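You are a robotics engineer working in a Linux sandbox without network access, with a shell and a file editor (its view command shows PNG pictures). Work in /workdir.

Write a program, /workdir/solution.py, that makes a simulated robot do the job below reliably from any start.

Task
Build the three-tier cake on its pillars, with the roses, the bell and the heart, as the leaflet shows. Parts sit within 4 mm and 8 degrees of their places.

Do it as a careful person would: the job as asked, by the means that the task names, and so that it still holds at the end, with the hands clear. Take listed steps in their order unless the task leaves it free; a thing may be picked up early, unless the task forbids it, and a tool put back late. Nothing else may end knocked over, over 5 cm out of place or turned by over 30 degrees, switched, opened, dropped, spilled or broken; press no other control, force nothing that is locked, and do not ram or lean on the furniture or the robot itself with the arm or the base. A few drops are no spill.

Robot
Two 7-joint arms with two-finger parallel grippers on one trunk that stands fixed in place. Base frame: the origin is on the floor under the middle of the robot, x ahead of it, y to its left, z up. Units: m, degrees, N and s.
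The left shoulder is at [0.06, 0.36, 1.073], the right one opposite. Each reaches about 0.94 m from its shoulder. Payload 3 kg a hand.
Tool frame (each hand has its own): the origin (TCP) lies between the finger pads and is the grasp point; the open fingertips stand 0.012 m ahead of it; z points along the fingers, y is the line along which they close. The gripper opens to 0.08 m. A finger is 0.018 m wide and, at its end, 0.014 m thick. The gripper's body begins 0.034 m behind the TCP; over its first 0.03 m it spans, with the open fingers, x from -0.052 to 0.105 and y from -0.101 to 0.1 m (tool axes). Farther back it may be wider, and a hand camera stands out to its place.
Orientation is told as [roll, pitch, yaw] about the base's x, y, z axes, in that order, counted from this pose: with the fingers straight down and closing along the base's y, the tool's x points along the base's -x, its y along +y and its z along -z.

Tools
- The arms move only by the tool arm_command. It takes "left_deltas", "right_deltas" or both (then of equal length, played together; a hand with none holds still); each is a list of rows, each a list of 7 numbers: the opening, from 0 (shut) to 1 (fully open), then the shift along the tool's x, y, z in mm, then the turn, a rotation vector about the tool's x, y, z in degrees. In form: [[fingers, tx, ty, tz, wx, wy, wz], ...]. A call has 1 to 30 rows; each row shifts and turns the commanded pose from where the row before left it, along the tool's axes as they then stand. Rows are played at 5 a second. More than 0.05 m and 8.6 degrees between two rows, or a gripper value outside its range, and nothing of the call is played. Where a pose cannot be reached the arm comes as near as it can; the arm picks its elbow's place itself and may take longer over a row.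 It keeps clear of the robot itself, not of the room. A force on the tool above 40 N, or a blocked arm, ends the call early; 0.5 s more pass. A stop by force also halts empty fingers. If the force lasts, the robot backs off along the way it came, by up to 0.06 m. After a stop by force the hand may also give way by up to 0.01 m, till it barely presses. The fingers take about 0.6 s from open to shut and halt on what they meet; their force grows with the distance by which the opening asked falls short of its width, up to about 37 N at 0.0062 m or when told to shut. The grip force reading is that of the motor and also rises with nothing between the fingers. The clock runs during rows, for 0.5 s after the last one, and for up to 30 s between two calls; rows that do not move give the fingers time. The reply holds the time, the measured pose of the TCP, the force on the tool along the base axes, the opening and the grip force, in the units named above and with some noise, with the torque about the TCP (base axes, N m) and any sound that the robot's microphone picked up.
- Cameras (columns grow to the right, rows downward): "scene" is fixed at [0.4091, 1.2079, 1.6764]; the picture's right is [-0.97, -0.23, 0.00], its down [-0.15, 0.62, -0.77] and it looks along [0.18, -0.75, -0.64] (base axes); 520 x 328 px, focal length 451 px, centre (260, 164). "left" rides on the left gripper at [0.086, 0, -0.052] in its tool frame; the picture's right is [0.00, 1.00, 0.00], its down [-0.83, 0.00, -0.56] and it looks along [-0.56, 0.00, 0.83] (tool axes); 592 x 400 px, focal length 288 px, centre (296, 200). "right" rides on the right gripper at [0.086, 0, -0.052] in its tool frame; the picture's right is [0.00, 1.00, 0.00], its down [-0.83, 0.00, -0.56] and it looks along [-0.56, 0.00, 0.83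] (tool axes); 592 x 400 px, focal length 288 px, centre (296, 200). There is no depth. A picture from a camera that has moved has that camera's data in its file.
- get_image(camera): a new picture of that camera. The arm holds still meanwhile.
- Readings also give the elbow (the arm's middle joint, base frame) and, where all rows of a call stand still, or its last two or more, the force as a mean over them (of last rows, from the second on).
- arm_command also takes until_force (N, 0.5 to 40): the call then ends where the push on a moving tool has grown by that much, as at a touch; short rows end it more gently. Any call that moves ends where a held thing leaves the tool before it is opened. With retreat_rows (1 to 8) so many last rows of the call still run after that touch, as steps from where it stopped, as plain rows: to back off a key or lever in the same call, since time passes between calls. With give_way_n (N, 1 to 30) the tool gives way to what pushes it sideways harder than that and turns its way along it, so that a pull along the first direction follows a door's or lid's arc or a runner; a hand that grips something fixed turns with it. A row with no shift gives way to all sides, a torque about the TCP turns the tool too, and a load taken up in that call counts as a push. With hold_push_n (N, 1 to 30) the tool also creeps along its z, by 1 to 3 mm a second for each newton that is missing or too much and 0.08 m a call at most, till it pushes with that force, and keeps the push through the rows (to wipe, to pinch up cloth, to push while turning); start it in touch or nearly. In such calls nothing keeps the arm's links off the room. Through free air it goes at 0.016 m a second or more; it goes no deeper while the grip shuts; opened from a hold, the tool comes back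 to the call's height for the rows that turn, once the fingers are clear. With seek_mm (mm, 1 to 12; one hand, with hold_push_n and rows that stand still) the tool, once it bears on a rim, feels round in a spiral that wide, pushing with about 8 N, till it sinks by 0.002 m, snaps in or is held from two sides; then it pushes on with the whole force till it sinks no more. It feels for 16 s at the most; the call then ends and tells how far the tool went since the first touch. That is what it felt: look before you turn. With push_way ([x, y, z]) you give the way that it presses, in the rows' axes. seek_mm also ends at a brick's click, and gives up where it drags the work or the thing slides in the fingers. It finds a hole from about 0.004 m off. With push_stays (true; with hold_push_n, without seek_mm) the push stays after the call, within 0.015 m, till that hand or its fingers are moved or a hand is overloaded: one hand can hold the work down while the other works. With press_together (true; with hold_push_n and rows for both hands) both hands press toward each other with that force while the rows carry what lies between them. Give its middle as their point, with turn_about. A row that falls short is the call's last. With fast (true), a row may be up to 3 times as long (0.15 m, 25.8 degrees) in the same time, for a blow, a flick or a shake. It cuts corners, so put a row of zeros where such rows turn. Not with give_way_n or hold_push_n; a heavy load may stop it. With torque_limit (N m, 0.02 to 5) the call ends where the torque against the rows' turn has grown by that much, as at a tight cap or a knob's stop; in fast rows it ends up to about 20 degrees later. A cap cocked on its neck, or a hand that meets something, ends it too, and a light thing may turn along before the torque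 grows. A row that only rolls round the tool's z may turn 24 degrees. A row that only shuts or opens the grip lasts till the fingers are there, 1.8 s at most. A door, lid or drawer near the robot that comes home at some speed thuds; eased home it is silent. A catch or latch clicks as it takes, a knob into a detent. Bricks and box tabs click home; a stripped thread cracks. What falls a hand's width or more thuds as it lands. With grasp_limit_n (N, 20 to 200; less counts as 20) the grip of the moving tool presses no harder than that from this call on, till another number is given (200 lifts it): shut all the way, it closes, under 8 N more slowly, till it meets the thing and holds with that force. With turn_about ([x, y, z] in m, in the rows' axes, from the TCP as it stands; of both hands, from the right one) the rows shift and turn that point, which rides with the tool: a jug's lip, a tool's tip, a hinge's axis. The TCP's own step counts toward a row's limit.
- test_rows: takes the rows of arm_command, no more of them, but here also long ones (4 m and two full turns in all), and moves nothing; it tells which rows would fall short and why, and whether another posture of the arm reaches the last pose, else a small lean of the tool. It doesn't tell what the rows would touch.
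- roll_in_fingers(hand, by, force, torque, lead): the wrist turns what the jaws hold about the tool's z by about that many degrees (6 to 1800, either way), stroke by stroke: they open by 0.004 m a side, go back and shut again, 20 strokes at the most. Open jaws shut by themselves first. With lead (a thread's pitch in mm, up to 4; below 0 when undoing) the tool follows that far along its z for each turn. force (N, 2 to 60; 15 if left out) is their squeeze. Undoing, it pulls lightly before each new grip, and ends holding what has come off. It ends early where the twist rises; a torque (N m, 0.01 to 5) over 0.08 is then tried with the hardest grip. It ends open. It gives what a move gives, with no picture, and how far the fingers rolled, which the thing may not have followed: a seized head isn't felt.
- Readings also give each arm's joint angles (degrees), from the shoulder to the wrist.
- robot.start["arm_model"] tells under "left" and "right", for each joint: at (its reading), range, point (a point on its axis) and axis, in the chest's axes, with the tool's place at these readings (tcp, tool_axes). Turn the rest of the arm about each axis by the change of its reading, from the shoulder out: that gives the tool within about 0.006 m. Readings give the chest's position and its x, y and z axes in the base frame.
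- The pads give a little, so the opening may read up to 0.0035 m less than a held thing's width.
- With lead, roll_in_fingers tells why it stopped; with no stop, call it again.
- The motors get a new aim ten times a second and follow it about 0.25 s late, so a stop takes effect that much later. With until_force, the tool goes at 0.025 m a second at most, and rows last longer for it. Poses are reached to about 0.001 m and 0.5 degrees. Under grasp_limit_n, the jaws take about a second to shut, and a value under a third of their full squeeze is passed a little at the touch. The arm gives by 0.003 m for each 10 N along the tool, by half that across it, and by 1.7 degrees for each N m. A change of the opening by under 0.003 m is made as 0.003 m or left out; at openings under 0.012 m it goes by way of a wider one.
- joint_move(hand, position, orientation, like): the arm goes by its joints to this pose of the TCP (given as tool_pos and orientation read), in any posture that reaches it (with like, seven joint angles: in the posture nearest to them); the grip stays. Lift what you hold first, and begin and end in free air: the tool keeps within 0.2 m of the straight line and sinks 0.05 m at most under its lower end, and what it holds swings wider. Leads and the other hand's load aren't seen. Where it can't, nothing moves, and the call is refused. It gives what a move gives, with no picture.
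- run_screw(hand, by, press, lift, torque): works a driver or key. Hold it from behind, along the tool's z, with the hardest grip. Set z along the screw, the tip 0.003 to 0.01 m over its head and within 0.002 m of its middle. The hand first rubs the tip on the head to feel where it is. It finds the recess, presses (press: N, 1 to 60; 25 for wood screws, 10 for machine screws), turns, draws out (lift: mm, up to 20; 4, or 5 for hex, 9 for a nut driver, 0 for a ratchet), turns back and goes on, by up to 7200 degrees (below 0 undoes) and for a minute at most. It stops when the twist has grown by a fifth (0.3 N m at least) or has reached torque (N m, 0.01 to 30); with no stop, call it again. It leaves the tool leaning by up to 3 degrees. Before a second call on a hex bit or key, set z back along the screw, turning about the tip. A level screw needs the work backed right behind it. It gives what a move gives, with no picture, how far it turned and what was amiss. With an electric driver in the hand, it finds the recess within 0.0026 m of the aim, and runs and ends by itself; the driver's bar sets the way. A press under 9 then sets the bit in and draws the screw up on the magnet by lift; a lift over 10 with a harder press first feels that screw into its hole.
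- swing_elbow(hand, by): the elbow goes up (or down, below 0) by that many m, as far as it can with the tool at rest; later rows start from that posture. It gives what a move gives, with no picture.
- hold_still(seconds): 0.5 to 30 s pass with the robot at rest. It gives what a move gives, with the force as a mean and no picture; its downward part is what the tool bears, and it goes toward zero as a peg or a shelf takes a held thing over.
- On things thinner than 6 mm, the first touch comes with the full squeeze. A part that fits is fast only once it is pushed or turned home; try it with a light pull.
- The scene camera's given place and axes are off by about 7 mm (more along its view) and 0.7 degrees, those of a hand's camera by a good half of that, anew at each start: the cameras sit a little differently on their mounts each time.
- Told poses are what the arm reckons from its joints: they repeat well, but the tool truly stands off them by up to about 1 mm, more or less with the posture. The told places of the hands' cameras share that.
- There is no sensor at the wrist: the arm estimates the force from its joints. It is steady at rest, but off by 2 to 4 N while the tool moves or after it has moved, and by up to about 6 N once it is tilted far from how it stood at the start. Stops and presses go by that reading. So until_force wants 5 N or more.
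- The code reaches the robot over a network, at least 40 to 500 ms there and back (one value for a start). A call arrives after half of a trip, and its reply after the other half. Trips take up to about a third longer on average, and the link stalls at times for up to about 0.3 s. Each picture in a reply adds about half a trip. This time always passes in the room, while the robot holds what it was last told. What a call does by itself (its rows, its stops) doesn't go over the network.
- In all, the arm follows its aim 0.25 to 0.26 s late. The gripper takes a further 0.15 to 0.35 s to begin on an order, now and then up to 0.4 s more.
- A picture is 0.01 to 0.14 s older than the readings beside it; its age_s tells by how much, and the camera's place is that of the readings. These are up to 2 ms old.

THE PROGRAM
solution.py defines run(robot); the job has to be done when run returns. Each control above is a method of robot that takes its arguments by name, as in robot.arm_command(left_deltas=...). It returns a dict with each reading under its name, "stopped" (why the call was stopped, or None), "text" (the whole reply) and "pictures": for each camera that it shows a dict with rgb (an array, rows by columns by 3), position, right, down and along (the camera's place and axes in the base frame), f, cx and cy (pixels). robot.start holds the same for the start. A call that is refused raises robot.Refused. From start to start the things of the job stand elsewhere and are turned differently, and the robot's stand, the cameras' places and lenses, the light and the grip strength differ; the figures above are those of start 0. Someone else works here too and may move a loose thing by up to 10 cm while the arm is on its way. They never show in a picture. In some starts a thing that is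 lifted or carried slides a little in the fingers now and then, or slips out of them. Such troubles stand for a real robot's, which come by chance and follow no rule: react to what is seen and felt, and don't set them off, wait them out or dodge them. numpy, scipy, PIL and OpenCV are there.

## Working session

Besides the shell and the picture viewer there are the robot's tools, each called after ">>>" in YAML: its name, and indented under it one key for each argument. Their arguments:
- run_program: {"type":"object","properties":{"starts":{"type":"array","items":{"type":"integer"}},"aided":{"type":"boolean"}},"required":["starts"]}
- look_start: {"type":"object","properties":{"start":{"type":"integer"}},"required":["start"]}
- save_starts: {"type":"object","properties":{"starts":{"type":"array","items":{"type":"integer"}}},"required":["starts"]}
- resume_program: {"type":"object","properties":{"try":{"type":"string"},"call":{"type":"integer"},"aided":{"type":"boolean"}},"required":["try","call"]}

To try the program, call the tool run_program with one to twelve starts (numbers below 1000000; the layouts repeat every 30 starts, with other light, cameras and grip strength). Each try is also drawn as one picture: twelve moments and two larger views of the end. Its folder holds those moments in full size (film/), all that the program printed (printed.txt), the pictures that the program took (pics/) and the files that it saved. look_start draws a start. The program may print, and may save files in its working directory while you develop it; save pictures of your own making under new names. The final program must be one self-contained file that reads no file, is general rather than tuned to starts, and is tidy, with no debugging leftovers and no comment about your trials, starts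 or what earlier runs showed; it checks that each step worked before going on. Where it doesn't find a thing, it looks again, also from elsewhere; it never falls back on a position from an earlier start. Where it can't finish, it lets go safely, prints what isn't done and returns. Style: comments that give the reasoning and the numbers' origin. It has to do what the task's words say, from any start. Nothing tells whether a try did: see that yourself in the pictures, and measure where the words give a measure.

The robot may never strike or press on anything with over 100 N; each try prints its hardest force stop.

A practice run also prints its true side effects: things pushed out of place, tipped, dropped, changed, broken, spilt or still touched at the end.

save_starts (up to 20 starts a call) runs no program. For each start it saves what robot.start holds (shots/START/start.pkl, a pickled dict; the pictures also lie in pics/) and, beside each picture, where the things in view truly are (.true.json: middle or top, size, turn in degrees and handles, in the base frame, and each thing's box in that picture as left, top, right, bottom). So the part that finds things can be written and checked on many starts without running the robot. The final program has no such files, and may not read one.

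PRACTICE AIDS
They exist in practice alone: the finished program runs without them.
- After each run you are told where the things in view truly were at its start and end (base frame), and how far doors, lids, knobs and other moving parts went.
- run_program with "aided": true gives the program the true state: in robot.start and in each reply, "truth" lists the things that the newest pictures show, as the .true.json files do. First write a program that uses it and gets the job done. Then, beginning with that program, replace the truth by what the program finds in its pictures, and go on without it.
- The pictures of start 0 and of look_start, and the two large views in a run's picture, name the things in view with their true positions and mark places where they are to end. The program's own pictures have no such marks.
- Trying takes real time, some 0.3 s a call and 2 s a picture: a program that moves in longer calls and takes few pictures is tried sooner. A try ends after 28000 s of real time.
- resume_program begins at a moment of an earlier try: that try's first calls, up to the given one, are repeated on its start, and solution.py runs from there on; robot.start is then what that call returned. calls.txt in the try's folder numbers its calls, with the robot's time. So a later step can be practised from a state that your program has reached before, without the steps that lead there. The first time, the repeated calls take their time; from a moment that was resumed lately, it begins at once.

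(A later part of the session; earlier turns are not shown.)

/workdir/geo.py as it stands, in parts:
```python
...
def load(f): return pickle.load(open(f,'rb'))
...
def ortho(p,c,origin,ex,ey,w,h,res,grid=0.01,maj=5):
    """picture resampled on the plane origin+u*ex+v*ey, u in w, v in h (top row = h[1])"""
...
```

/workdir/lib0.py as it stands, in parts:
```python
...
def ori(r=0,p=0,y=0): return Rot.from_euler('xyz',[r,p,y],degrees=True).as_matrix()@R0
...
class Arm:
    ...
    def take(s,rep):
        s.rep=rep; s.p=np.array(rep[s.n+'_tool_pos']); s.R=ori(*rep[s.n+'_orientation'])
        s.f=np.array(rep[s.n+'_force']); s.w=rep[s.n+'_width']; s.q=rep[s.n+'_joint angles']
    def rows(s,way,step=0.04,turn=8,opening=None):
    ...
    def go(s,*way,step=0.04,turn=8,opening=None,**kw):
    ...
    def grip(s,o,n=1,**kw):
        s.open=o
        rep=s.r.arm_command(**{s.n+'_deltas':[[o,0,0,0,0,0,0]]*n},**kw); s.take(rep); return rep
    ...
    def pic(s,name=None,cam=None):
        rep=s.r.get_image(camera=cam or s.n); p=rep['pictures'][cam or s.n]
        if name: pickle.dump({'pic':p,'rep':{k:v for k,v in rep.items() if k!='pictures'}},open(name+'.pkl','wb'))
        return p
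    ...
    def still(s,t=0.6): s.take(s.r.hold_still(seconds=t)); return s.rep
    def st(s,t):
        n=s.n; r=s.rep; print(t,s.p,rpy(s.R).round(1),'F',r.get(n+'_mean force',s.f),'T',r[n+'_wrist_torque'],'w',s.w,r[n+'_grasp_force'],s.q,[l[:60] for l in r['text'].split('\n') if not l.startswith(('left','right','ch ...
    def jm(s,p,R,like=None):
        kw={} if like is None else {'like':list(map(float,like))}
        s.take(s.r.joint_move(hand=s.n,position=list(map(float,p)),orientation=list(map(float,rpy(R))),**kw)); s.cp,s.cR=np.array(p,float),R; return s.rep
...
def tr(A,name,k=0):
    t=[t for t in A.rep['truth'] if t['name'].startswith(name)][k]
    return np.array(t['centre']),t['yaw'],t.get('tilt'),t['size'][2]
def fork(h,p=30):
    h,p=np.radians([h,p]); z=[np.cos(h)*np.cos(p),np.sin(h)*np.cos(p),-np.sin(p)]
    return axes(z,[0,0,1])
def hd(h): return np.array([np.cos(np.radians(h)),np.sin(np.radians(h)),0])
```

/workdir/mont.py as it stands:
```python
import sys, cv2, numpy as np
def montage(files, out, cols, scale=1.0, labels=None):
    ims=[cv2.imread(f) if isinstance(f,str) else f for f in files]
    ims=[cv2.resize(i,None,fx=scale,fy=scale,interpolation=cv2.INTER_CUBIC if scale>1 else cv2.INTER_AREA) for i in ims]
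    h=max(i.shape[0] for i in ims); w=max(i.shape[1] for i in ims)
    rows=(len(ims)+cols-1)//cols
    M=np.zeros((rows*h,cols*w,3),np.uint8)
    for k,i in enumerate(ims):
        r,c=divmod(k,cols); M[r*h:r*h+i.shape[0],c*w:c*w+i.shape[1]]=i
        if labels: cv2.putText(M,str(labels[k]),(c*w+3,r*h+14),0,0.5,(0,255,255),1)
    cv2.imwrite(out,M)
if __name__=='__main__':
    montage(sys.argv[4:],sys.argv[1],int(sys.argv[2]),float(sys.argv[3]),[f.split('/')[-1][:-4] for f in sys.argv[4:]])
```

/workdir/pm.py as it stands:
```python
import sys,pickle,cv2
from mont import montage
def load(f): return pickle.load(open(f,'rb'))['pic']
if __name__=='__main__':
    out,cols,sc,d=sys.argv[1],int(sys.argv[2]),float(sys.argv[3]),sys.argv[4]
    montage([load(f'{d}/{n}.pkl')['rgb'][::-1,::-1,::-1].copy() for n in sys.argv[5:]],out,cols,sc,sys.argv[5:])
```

```bash
cd /workdir; cat >> lib0.py <<'E'
def T(A,i):
    t=A.rep['truth'][i]; return np.array(t['centre']),t['yaw']+90,t['tilt'],t['foot_top_z']
def rot(a): return Rot.from_euler('z',a,degrees=True).as_matrix()
def settle(L,P,R):
    L.go((P,R),step=0.02)
    for i in range(3):
        e=np.array(P)-L.p
        if np.linalg.norm(e[:2])<0.0004: break
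        L.go((L.cp+e*[1,1,0],R))
def both(L,R,wl,wr,**kw):
    rl=L.rows(wl,9,999); rr=R.rows(wr,9,999)
    for i in range(0,len(rl),30):
        rep=L.r.arm_command(left_deltas=rl[i:i+30],right_deltas=rr[i:i+30],**kw); L.take(rep); R.take(rep)
        if rep['stopped']: print('STOP',rep['stopped'][:80]); break
    for A,w in ((L,wl),(R,wr)):
        A.cp,A.cR=np.array(w[-1][0]),w[-1][1]
        if rep['stopped'] or np.linalg.norm(A.cp-A.p)>0.005: print('SHORT',A.n,A.cp,A.p,A.q); A.cp,A.cR=A.p,A.R
E
cat > main.py <<'E'
def run(robot):
    L=Arm(robot,'left'); R=Arm(robot,'right')
    C,cy,_,_=T(L,0); M,my,_,_=T(L,1)
    # tray
    def tp(M,psi):
        g=M+rot(psi)@[-0.0917,-0.145,0]; g[2]=0.7585
        return g,fork(psi-90,65)
    g,F=tp(M,my)
    L.go((g+[0,0,0.15],ori(0,0,my+60)),(g+[0,0,0.12],F),opening=0.3); L.go((g,F),step=0.02); L.grip(0,1); L.st('wall')
    M1=np.array([0.53,0.41,0.794]); psi=cy+35
    L.go(*[tp(M+(M1-M)*k,my+(psi-my)*k) for k in np.linspace(0,1,16)[1:]],step=0.02); L.st('moved'); print(T(L,0),T(L,1),T(L,2))
    L.grip(0.3); L.go((L.cp+[0,0,0.2],L.cR)); print(T(L,1)); L.go(([0.55,0.2,0.98],ori()))
    c=T(L,7)[0]; Y=ori(0,0,0)
    L.go(([c[0],c[1],0.9],Y),opening=0.6); L.go(([c[0],c[1],0.779],Y),step=0.02); L.grip(0,1,grasp_limit_n=20)
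    L.go(([0.465,-0.03,0.779],Y),step=0.008)
    L.grip(0.6); L.go(([0.465,-0.03,0.9],Y)); R.go(([0.35,-0.45,1.1],ori()))
    p6,fy,_,_=T(L,6); p10=T(L,10)[0]; p14=T(L,14)[0]; p18=2*p14-p10
    print(fy,[np.linalg.norm(p[:2]-[0.06,0.36]) for p in (p6,p18)])
    for c,h in [(p6,[1,-1]),(p10,[1,1]),(p14,[-1,-1]),(p18,[-1,1])]:
        H=C+rot(cy)@[0.036*h[0],0.036*h[1],0]; z=0.818; Y=ori(0,0,fy); Z=ori(0,0,cy)
        L.go(([c[0],c[1],0.95],Y),opening=0.5); settle(L,[c[0],c[1],z+0.04],Y); L.go(([c[0],c[1],z],Y),step=0.01); L.grip(0,1,grasp_limit_n=20)
        L.go(([c[0],c[1],z+0.03],Y),step=0.01); L.go(([c[0],c[1],0.95],Y),([H[0],H[1],0.95],Z))
        zt=0.807+(z-0.744); settle(L,[H[0],H[1],zt+0.004],Z)
        L.go((L.cp-[0,0,0.0525],Z),step=0.005,until_force=6); L.grip(0.5); L.go((L.cp+[0,0,0.12],Z),step=0.02)
    print([T(L,i) for i in (6,10,14)])
    L.go(([0.5,0.45,1.0],ori()))
E
cat lib0.py main.py > solution.py
```

```text
(no output)
```

>>> run_program:
  starts: [0]
  aided: true

```text
start 0: the program ran to its end; ended at 136 s after 72 calls; force stops 1, the hardest at 40 N; side effects: none; picture: runs/019_start0/film.png
truly, at the start (base frame, m): bottom cake tier middle [0.716, 0.183, 0.773], turned -87.0 degrees; middle cake tier middle [0.647, 0.536, 0.794], turned -89.0 degrees; top cake tier middle [0.783, 0.438, 0.792], turned -89.0 degrees; large sugar rose middle [0.603, -0.013, 0.766], turned -89.0 degrees; small sugar rose middle [0.66, -0.011, 0.764], turned -89.0 degrees; short pillar middle [0.776, -0.008, 0.78], turned -89.0 degrees; long pillar middle [0.836, -0.007, 0.789], turned -89.0 degrees; large sugar rose middle [0.604, -0.075, 0.766], turned -89.0 degrees; small sugar rose middle [0.661, -0.073, 0.764],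 turned -89.0 degrees; short pillar middle [0.777, -0.07, 0.78], turned -89.0 degrees; long pillar middle [0.837, -0.069, 0.789], turned -89.0 degrees; large sugar rose middle [0.605, -0.137, 0.766], turned -89.0 degrees; small sugar rose middle [0.662, -0.135, 0.764], turned -89.0 degrees; short pillar middle [0.778, -0.132, 0.78], turned -89.0 degrees; long pillar middle [0.838, -0.131, 0.789], turned -89.0 degrees; large sugar rose middle [0.607, -0.199, 0.766], turned -89.0 degrees
truly, at the end (base frame, m): bottom cake tier middle [0.716, 0.183, 0.773], turned -87.0 degrees; middle cake tier middle [0.533, 0.412, 0.794], turned -52.0 degrees; top cake tier middle [0.701, 0.416, 0.792], turned -52.0 degrees; large sugar rose middle [0.471, 0.031, 0.766], turned -92.0 degrees; small sugar rose middle [0.528, 0.029, 0.764], turned -92.0 degrees; short pillar middle [0.645, 0.025, 0.78], turned -92.0 degrees; long pillar middle [0.754, 0.149, 0.802], turned -88.0 degrees; large sugar rose middle [0.468, -0.031, 0.765], turned -88.0 degrees; small sugar rose middle [0.526, -0.032, 0.764], turned -92.0 degrees; short pillar middle [0.642, -0.037, 0.78], turned -92.0 degrees; long pillar middle [0.749, 0.221, 0.802], turned -88.0 degrees; large sugar rose middle [0.466, -0.093, 0.766], turned -92.0 degrees; small sugar rose middle [0.523, -0.095, 0.764], turned -92.0 degrees; short pillar middle [0.64, -0.099, 0.78], turned -92.0 degrees; long pillar middle [0.681, 0.145, 0.802], turned -72.0 degrees; large sugar rose middle [0.463, -0.154, 0.766], turned -92.0 degrees
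wall [0.5577 0.3903 0.7583] [-0.1 24.8 91.1] F [-0.12, 0.53, 0.05] T [-0.08, 0.08, 0.09] w 0.003 36.6 [-8.5, 30.3, 1.4, 129.0, 48.2, 33.1, 40.1] []
moved [0.5471 0.2412 0.7582] [ -0.2  24.9 128. ] F [ 0.8  4.6 -1.1] T [0.05, 0.33, -0.05] w 0.003 36.7 [-0.4, 31.6, 18.6, 130.3, 95.9, 5.3, 46.8] []
(array([0.716, 0.183, 0.773]), 3.0, 0, [0.74, 0.807]) (array([0.533, 0.412, 0.794]), 38.0, 0, [0.768, 0.821]) (array([0.701, 0.416, 0.792]), 38.0, 0, [0.768, 0.817])
(array([0.533, 0.412, 0.794]), 38.0, 0, [0.768, 0.821])
-2.0 [np.float64(0.7281957154501804), np.float64(0.8212429603960084)]
STOP stopped in row 11 (left hand): the force on the tool passed 
SHORT left [ 0.694 -0.162  0.95 ] [ 0.6922 -0.1327  0.9499] [35.1, 69.7, 11.0, 25.3, -10.4, 85.7, 38.3]
SHORT left [ 0.694 -0.162  0.858] [ 0.6909 -0.1379  0.9308] [35.4, 70.5, 10.8, 26.6, -10.3, 83.5, 38.7]
SHORT left [ 0.694  -0.162   0.9308] [ 0.691 -0.138  0.931] [35.4, 70.5, 10.8, 26.5, -10.3, 83.5, 38.7]
SHORT left [ 0.694 -0.162  0.931] [ 0.6899 -0.1389  0.9313] [36.0, 72.6, 10.3, 22.7, -10.0, 85.1, 38.5]
SHORT left [ 0.694  -0.162   0.9313] [ 0.6896 -0.1408  0.9309] [35.8, 71.0, 10.3, 25.7, -9.9, 83.7, 38.3]
SHORT left [ 0.694 -0.162  0.818] [ 0.6889 -0.1453  0.9021] [37.2, 71.3, 5.5, 29.0, -5.5, 79.7, 37.9]
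SHORT left [ 0.694 -0.162  0.848] [ 0.6881 -0.1472  0.8939] [37.6, 74.0, 5.2, 25.3, -5.1, 80.6, 37.9]
SHORT left [0.67816524 0.21706657 0.95      ] [ 0.688  -0.1472  0.8968] [37.6, 73.5, 5.1, 25.9, -5.1, 80.6, 37.9]
[(array([0.754, 0.149, 0.802]), 2.0, 0, [0.757, 0.848]), (array([0.749, 0.221, 0.802]), 2.0, 0, [0.757, 0.848]), (array([0.681, 0.145, 0.802]), 18.0, 0, [0.757, 0.848])]
```

```bash
cd /workdir; tail -1 runs/019_start0/calls.txt; python3 mont.py v/a.png 2 1 $(ls runs/019_start0/film/*.png | sed -n '2p;3p;7p;12p')
```

```text
72 135.4 s arm_command
```

View /workdir/v/a.png

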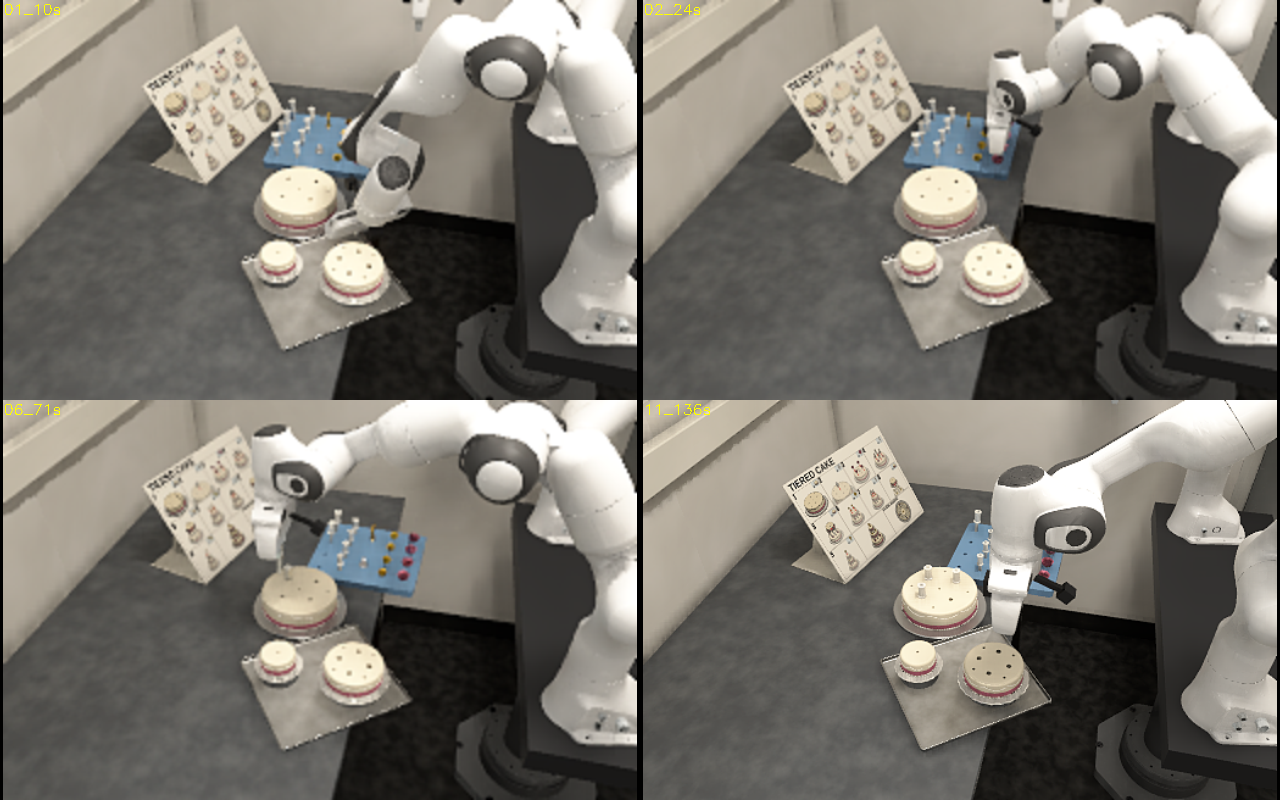

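```bash
cd /workdir; cat > main.py <<'E'
def lean(yaw,a):
    return ori(0,0,yaw)@Rot.from_euler('y',-a,degrees=True).as_matrix()
def run(robot):
    L=Arm(robot,'left'); R=Arm(robot,'right')
    C,cy,_,_=T(L,0); M,my,_,_=T(L,1)
    c=[0.694,-0.162]; Y=lean(-20,12); Z=lean(0,12); print(Y[:,2])
    H=C+rot(cy)@[-0.036,0.036,0]; z=0.818
    L.go(([c[0],c[1],0.93],Y),opening=0.5); settle(L,[c[0],c[1],z+0.04],Y); L.go(([c[0],c[1],z],Y),step=0.01); L.grip(0,1,grasp_limit_n=20); print(L.w)
    L.go(([c[0],c[1],z+0.03],Y),step=0.01); L.go(([c[0],c[1],0.95],Y),([H[0],H[1],0.95],Z))
    zt=0.807+(z-0.744); settle(L,[H[0],H[1],zt+0.004],Z)
    L.go((L.cp-[0,0,0.0515],Z),step=0.005,until_force=6); L.grip(0.5); L.go((L.cp+[0,0,0.12],Z),step=0.02)
    L.go(([0.5,0.55,1.0],ori()),opening=1)
    def hands(c,z,yaw,back=0,hl=-98,hr=42,d=0.069):
        out=[]
        for h in (hl,hr):
            F=fork(h+yaw,40); p=np.r_[c[:2],z]-d*hd(h+yaw)-back*F[:,2]; out.append((p,F))
        return out
    l,r=hands(M,0.767,my,0.12)
    L.jm(*l,like=[-41,30,9,134,72,48,22]); L.st('L')
    R.go(([0.4,-0.1,1.05],ori()),opening=1); R.jm(*r,like=[29,80,40,66,-60,9,-180]); R.st('R')
    def path(a,b,n):
        W=[hands(a[0]+(b[0]-a[0])*k,*(np.array(a[1:])+(np.array(b[1:])-a[1:])*k)) for k in np.linspace(0,1,n+1)[1:]]
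        both(L,R,[w[0] for w in W],[w[1] for w in W]); print(T(L,1),L.f.round(),R.f.round(),L.q,R.q)
    path((M,0.767,my,0.12),(M,0.767,my,0.03),6); L.pic('a'); R.pic('ar')
    path((M,0.767,my,0.03),(M,0.767,my,0.0),6); L.pic('b'); R.pic('br')
    path((M,0.767,my,0),(M,0.79,my,0.0),10); L.pic('c'); R.pic('cr')
    path((M,0.79,my,0),(M,0.88,my,0.0),10)
    path((M,0.88,my,0),(C,0.88,cy,0.0),28)
    L.pic('d'); R.pic('dr'); L.still(10); print(T(L,1))
E
cat lib0.py main.py > solution.py
```

```text
(no output)
```

>>> resume_program:
  try: "019_start0"
  call: 72
  aided: true

```text
start 0: the program ran to its end; ended at 205 s after 32 calls; force stops 1, the hardest at 40 N; side effects: tc middle is still touched; picture: runs/020_start0/film.png
truly, at the start (base frame, m): bottom cake tier middle [0.716, 0.183, 0.773], turned -87.0 degrees; middle cake tier middle [0.647, 0.536, 0.794], turned -89.0 degrees; top cake tier middle [0.783, 0.438, 0.792], turned -89.0 degrees; large sugar rose middle [0.603, -0.013, 0.766], turned -89.0 degrees; small sugar rose middle [0.66, -0.011, 0.764], turned -89.0 degrees; short pillar middle [0.776, -0.008, 0.78], turned -89.0 degrees; long pillar middle [0.836, -0.007, 0.789], turned -89.0 degrees; large sugar rose middle [0.604, -0.075, 0.766], turned -89.0 degrees; small sugar rose middle [0.661, -0.073, 0.764], turned -89.0 degrees; short pillar middle [0.777, -0.07, 0.78], turned -89.0 degrees; long pillar middle [0.837, -0.069, 0.789], turned -89.0 degrees; large sugar rose middle [0.605, -0.137, 0.766], turned -89.0 degrees; small sugar rose middle [0.662, -0.135, 0.764], turned -89.0 degrees; short pillar middle [0.778, -0.132, 0.78], turned -89.0 degrees; long pillar middle [0.838, -0.131, 0.789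], turned -89.0 degrees; large sugar rose middle [0.607, -0.199, 0.766], turned -89.0 degrees
truly, at the end (base frame, m): bottom cake tier middle [0.716, 0.183, 0.773], turned -87.0 degrees; middle cake tier middle [0.717, 0.183, 0.91], turned -87.0 degrees; top cake tier middle [0.701, 0.416, 0.792], turned -52.0 degrees; large sugar rose middle [0.471, 0.031, 0.766], turned -92.0 degrees; small sugar rose middle [0.528, 0.029, 0.764], turned -92.0 degrees; large sugar rose middle [0.468, -0.031, 0.765], turned -88.0 degrees; small sugar rose middle [0.526, -0.032, 0.764], turned -92.0 degrees; large sugar rose middle [0.466, -0.093, 0.766], turned -92.0 degrees; small sugar rose middle [0.523, -0.095, 0.764], turned -92.0 degrees; large sugar rose middle [0.463, -0.154, 0.766], turned -92.0 degrees; sugar bell middle [0.585, -0.005, 0.769], turned -92.0 degrees; tier tray middle [0.601, 0.414, 0.754], turned -52.0 degrees; decoration board middle [0.583, -0.066, 0.75], turned -92.0 degrees; cake leaflet middle [1.035, -0.081, 0.873], turned -104.0 degrees
[ 0.19537308 -0.07110999 -0.9781476 ]
0.0192
STOP stopped in row 10 (left hand): the force on the tool changed
L [0.4519 0.5518 0.8441] [  0.4  50.2 120.4] F [0.5 2.5 0.5] T [-0.09, 0.16, -0.17] w 0.0799 0.1 [-48.8, 16.6, 7.4, 139.4, 60.2, 57.0, 29.4] ['stops so far: 1, the hardest at 40 N']
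R [0.5052 0.2537 0.8442] [  0.2  50.3 -99.9] F [-2.3  1.   0.1] T [0.05, 0.33, -0.18] w 0.0799 0.0 [9.8, 66.9, 43.2, 91.4, -74.9, -3.3, -165.2] ['stops so far: 1, the hardest at 40 N']
(array([0.533, 0.412, 0.794]), 38.0, 0, [0.768, 0.821]) [ 1.  2. -1.] [-2.  1.  1.] [-43.6, 25.9, 12.4, 137.6, 71.0, 48.1, 23.8] [17.5, 85.1, 50.3, 70.9, -68.3, 5.0, -181.0]
(array([0.534, 0.412, 0.795]), 38.0, 0, [0.768, 0.822]) [-1.  4. -2.] [-1. -2. -1.] [-41.9, 29.4, 13.9, 136.2, 74.9, 45.2, 21.6] [21.5, 91.6, 53.9, 61.8, -65.1, 7.9, -188.1]
(array([0.534, 0.412, 0.819]), 38.0, 1, [0.792, 0.846]) [ 1.  3. -3.] [-2.  2. -1.] [-41.8, 25.2, 13.9, 138.1, 73.7, 46.5, 24.3] [20.5, 88.3, 53.6, 64.6, -65.4, 8.4, -185.9]
(array([0.534, 0.412, 0.909]), 38.0, 0, [0.882, 0.936]) [ 0.  3. -2.] [-1.  0. -0.] [-41.7, 9.9, 13.3, 142.8, 68.4, 52.7, 35.6] [16.6, 77.4, 55.3, 73.5, -64.5, 11.9, -180.9]
(array([0.717, 0.183, 0.91 ]), 3.0, 1, [0.882, 0.937]) [ 3.  5. -1.] [-3.  0. -2.] [-19.0, 42.8, 21.3, 93.7, 41.3, 60.8, 57.0] [16.7, 53.4, 19.1, 80.1, -110.0, -2.5, -92.2]
(array([0.717, 0.183, 0.91 ]), 3.0, 0, [0.883, 0.937])
```

```bash
cd /workdir; head -c 700 runs/020_start0/printed.txt; tail -1 runs/020_start0/calls.txt; python3 pm.py v/a.png 4 0.7 runs/020_start0 a b c d ar br cr dr; python3 mont.py v/b.png 3 0.9 $(ls runs/020_start0/film/*.png | tail -3)
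```

```text
[ 0.19537308 -0.07110999 -0.9781476 ]
0.0192
STOP stopped in row 10 (left hand): the force on the tool changed
L [0.4519 0.5518 0.8441] [  0.4  50.2 120.4] F [0.5 2.5 0.5] T [-0.09, 0.16, -0.17] w 0.0799 0.1 [-48.8, 16.6, 7.4, 139.4, 60.2, 57.0, 29.4] ['stops so far: 1, the hardest at 40 N']
R [0.5052 0.2537 0.8442] [  0.2  50.3 -99.9] F [-2.3  1.   0.1] T [0.05, 0.33, -0.18] w 0.0799 0.0 [9.8, 66.9, 43.2, 91.4, -74.9, -3.3, -165.2] ['stops so far: 1, the hardest at 40 N']
(array([0.533, 0.412, 0.794]), 38.0, 0, [0.768, 0.821]) [ 1.  2. -1.] [-2.  1.  1.] [-43.6, 25.9, 12.4, 137.6, 71.0, 48.1, 23.8] [17.5, 85.1, 50.3, 70.9, -68.3, 5.0, -181.0]
(array([0.534, 0.412, 0.795]), 38.0, 0, [0.768, 104 204.6 s hold_still
```

View /workdir/v/a.png

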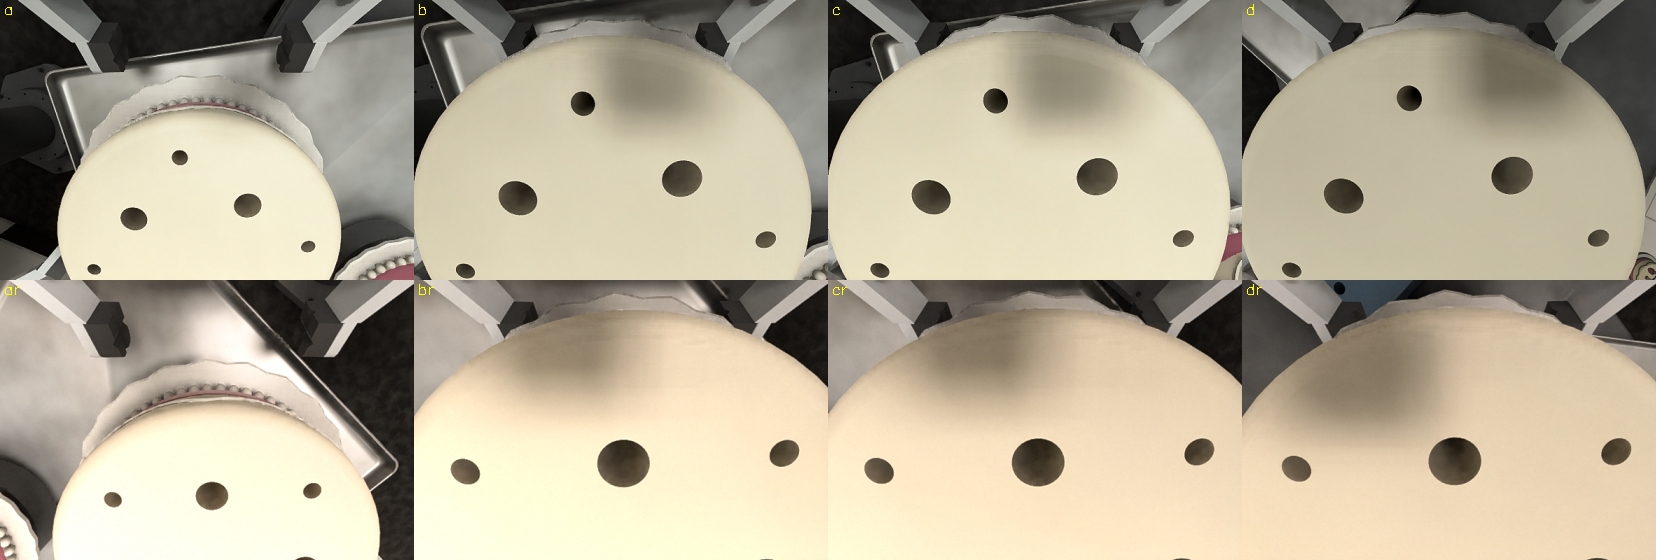

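View /workdir/v/b.png

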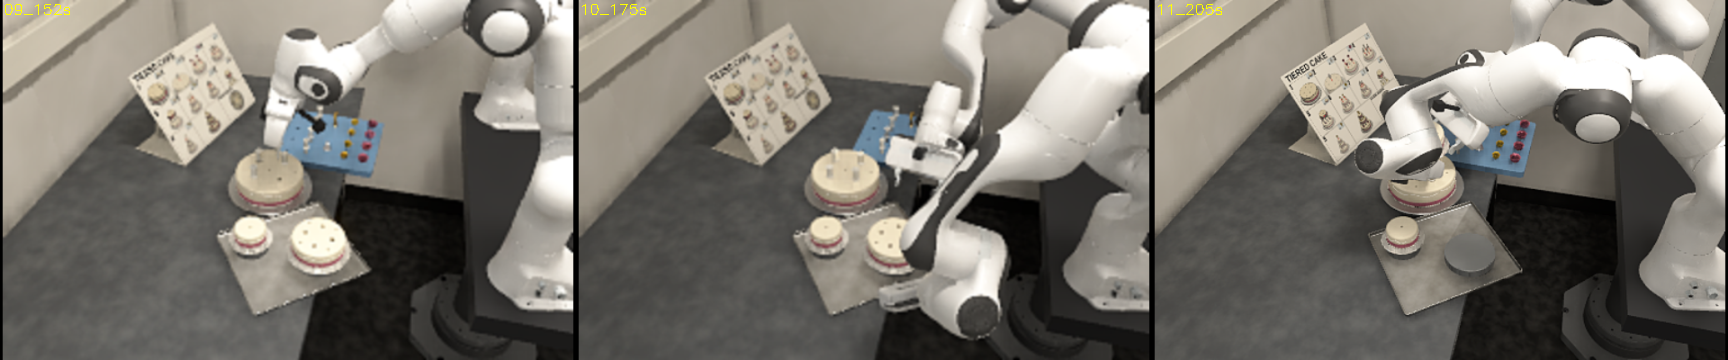

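```bash
cd /workdir; cat > main.py <<'E'
def run(robot):
    L=Arm(robot,'left'); R=Arm(robot,'right')
    C=np.array([0.716,0.183,0]); cy=3
    def hands(c,z,yaw,back=0,hl=-98,hr=42,d=0.069):
        out=[]
        for h in (hl,hr):
            F=fork(h+yaw,40); p=np.r_[c[:2],z]-d*hd(h+yaw)-back*F[:,2]; out.append((p,F))
        return out
    st=[(C,0.88,cy,0)]
    def path(b,n):
        a=st[0]; st[0]=b
        W=[hands(a[0]+(b[0]-a[0])*k,*(np.array(a[1:])+(np.array(b[1:])-a[1:])*k)) for k in np.linspace(0,1,n+1)[1:]]
        both(L,R,[w[0] for w in W],[w[1] for w in W])
    path((C,0.85,cy,0),5)
    for dx,dy,da in [(0,0,0),(2,0,0),(0,3,0),(-4,0,0),(0,-5,0),(0,0,3),(0,0,5),(0,0,7)]:
        c=C+[dx/1000,dy/1000,0]
        path((c,0.85,cy+da,0),2); a=tr(L,'middle')
        path((c,0.836,cy+da,0),7); print((dx,dy,da),a[:3],tr(L,'middle')[:3],L.f.round(),R.f.round())
        path((c,0.85,cy+da,0),4)
    path((C,0.85,cy,0),2); path((C,0.836,cy,0),7); path((C,0.836,cy,0.12),12); print(tr(L,'middle')); L.pic('e'); R.pic('er')
E
cat lib0.py main.py > solution.py
```

```text
(no output)
```

>>> resume_program:
  try: "020_start0"
  call: 104
  aided: true

```text
start 0: the program ran to its end; ended at 252 s after 30 calls; force stops 0; side effects: none; picture: runs/021_start0/film.png
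truly, at the start (base frame, m): bottom cake tier middle [0.716, 0.183, 0.773], turned -87.0 degrees; middle cake tier middle [0.647, 0.536, 0.794], turned -89.0 degrees; top cake tier middle [0.783, 0.438, 0.792], turned -89.0 degrees; large sugar rose middle [0.603, -0.013, 0.766], turned -89.0 degrees; small sugar rose middle [0.66, -0.011, 0.764], turned -89.0 degrees; short pillar middle [0.776, -0.008, 0.78], turned -89.0 degrees; long pillar middle [0.836, -0.007, 0.789], turned -89.0 degrees; large sugar rose middle [0.604, -0.075, 0.766], turned -89.0 degrees; small sugar rose middle [0.661, -0.073, 0.764], turned -89.0 degrees; short pillar middle [0.777, -0.07, 0.78], turned -89.0 degrees; long pillar middle [0.837, -0.069, 0.789], turned -89.0 degrees; large sugar rose middle [0.605, -0.137, 0.766], turned -89.0 degrees; small sugar rose middle [0.662, -0.135, 0.764], turned -89.0 degrees; short pillar middle [0.778, -0.132, 0.78], turned -89.0 degrees; long pillar middle [0.838, -0.131, 0.789], turned -89.0 degrees; large sugar rose middle [0.607, -0.199, 0.766], turned -89.0 degrees
truly, at the end (base frame, m): bottom cake tier middle [0.716, 0.183, 0.773], turned -87.0 degrees; middle cake tier middle [0.713, 0.18, 0.872], turned -88.0 degrees; top cake tier middle [0.701, 0.416, 0.792], turned -52.0 degrees; large sugar rose middle [0.471, 0.031, 0.766], turned -92.0 degrees; small sugar rose middle [0.528, 0.029, 0.764], turned -92.0 degrees; short pillar middle [0.645, 0.025, 0.78], turned -92.0 degrees; large sugar rose middle [0.468, -0.031, 0.765], turned -88.0 degrees; small sugar rose middle [0.526, -0.032, 0.764], turned -92.0 degrees; short pillar middle [0.642, -0.037, 0.78], turned -92.0 degrees; large sugar rose middle [0.466, -0.093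, 0.766], turned -92.0 degrees; short pillar middle [0.64, -0.099, 0.78], turned -92.0 degrees; sugar bell middle [0.585, -0.005, 0.769], turned -92.0 degrees; decoration board middle [0.583, -0.066, 0.75], turned -92.0 degrees; tier tray middle [0.601, 0.414, 0.754], turned -52.0 degrees
(0, 0, 0) (array([0.717, 0.183, 0.88 ]), -87.0, 1) (array([0.717, 0.183, 0.868]), -87.0, 0) [ 1.  2. -0.] [-1.  1. -1.]
(2, 0, 0) (array([0.718, 0.183, 0.88 ]), -87.0, 0) (array([0.718, 0.183, 0.868]), -87.0, 0) [ 2.  2. -1.] [-1.  2.  1.]
(0, 3, 0) (array([0.715, 0.182, 0.878]), -87.0, 1) (array([0.715, 0.182, 0.868]), -87.0, 0) [ 1.  3. -2.] [-3. -1. -2.]
(-4, 0, 0) (array([0.711, 0.179, 0.879]), -87.0, 2) (array([0.711, 0.179, 0.874]), -87.0, 0) [ 1.  3. -0.] [-1.  1. -0.]
(0, -5, 0) (array([0.715, 0.174, 0.879]), -86.0, 1) (array([0.715, 0.174, 0.874]), -86.0, 0) [ 2.  1. -1.] [-1.  0.  1.]
(0, 0, 3) (array([0.716, 0.18 , 0.879]), -83.0, 1) (array([0.717, 0.179, 0.872]), -83.0, 4) [1. 2. 1.] [-2.  2.  2.]
(0, 0, 5) (array([0.716, 0.18 , 0.88 ]), -81.0, 2) (array([0.718, 0.179, 0.872]), -83.0, 4) [1. 2. 0.] [-1.  1.  0.]
(0, 0, 7) (array([0.715, 0.18 , 0.881]), -80.0, 1) (array([0.718, 0.179, 0.872]), -82.0, 4) [ 1.  3. -1.] [-2.  2.  1.]
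(array([0.713, 0.18 , 0.872]), -88.0, 4, 0.053)
```

```bash
cd /workdir; tail -1 runs/021_start0/calls.txt; python3 pm.py v/a.png 2 1 runs/021_start0 e er
```

```text
134 252.2 s get_image
```

View /workdir/v/a.png

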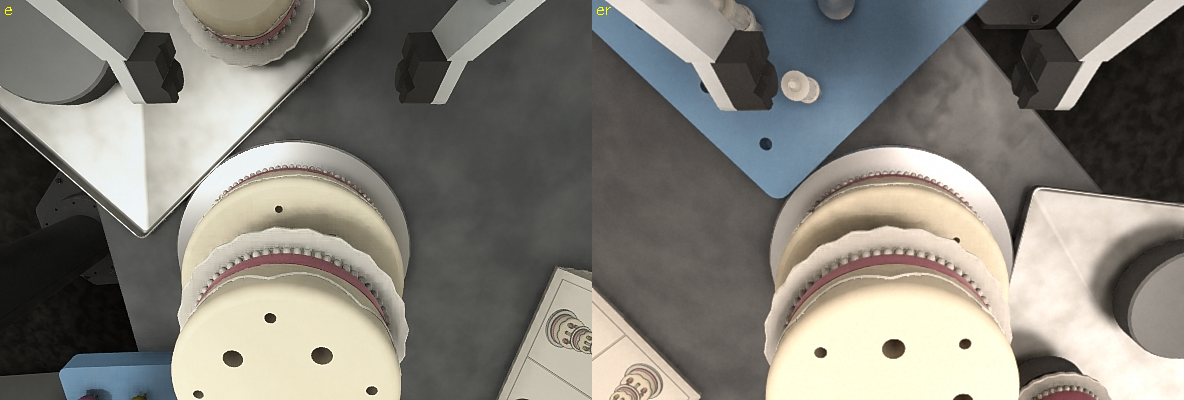

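```bash
cd /workdir; cat > t6.py <<'E'
from geo import *
import json,glob
from mont import montage
ims=[]; lay=[]
for s in range(30):
    st=load(f'shots/{s}/start.pkl')
    T=[]
    for f in glob.glob(f'shots/{s}/pics/*.true.json'): T+=json.load(open(f))['things']
    g=lambda n:([t for t in T if t['name'].startswith(n)] or [None])[0]
    d={k:(g(n)['centre'],g(n)['yaw']+90) if g(n) else None for k,n in dict(C='bottom',M='middle',T='top c',tray='tier tray',foam='decoration',leaf='cake leaf',rose='large',bell='sugar bell',heart='heart').items()}
    lay.append(d)
    if s<3: print(sorted({(t['name'],tuple(t['size'])) for t in T}), st.keys())
    ims.append(np.vstack([ortho(st['pictures']['scene'],np.zeros(6),[0,0,0.74],[0,-1,0],[1,0,0],(-1.0,0.55),(0.4,1.15),0.005,0.05,2)]))
print({d['C'][0][2] for d in lay},{d['M'][0][2] for d in lay})
pickle.dump(lay,open('lay.pkl','wb'))
montage(ims,'v/a.png',5,1,list(range(30)))
E
python3 t6.py
```

```text
[('bottom cake tier', (0.24, 0.24, 0.067)), ('large sugar rose', (0.031, 0.031, 0.043)), ('long pillar', (0.02, 0.02, 0.091)), ('middle cake tier', (0.156, 0.156, 0.053)), ('short pillar', (0.017, 0.017, 0.072)), ('small sugar rose', (0.023, 0.023, 0.04)), ('top cake tier', (0.106, 0.106, 0.049))] dict_keys(['stopped', 'text', 'clock', 'left_tool_pos', 'left_orientation', 'left_force', 'left_wrist_torque', 'left_width', 'left_grasp_force', 'left_joint angles', 'left_elbow', 'right_tool_pos', 'right_orientation', 'right_force', 'right_wrist_torque', 'right_width', 'right_grasp_force', 'right_joint angles', 'right_elbow', 'chest position', 'chest axes', 'pictures', 'arm_model'])
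[('bottom cake tier', (0.24, 0.24, 0.067)), ('large sugar rose', (0.031, 0.031, 0.043)), ('long pillar', (0.02, 0.02, 0.091)), ('middle cake tier', (0.156, 0.156, 0.053)), ('short pillar', (0.017, 0.017, 0.072)), ('small sugar rose', (0.023, 0.023, 0.04)), ('top cake tier', (0.106, 0.106, 0.049))] dict_keys(['stopped', 'text', 'clock', 'left_tool_pos', 'left_orientation', 'left_force', 'left_wrist_torque', 'left_width', 'left_grasp_force', 'left_joint angles', 'left_elbow', 'right_tool_pos', 'right_orientation', 'right_force', 'right_wrist_torque', 'right_width', 'right_grasp_force', 'right_joint angles', 'right_elbow', 'chest position', 'chest axes', 'pictures', 'arm_model'])
[('bottom cake tier', (0.24, 0.24, 0.067)), ('large sugar rose', (0.031, 0.031, 0.043)), ('long pillar', (0.02, 0.02, 0.091)), ('middle cake tier', (0.156, 0.156, 0.053)), ('short pillar', (0.017, 0.017, 0.072)), ('small sugar rose', (0.023, 0.023, 0.04)), ('top cake tier', (0.106, 0.106, 0.049))] dict_keys(['stopped', 'text', 'clock', 'left_tool_pos', 'left_orientation', 'left_force', 'left_wrist_torque', 'left_width', 'left_grasp_force', 'left_joint angles', 'left_elbow', 'right_tool_pos', 'right_orientation', 'right_force', 'right_wrist_torque', 'right_width', 'right_grasp_force', 'right_joint angles', 'right_elbow', 'chest position', 'chest axes', 'pictures', 'arm_model'])
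{0.773} {0.794}
```

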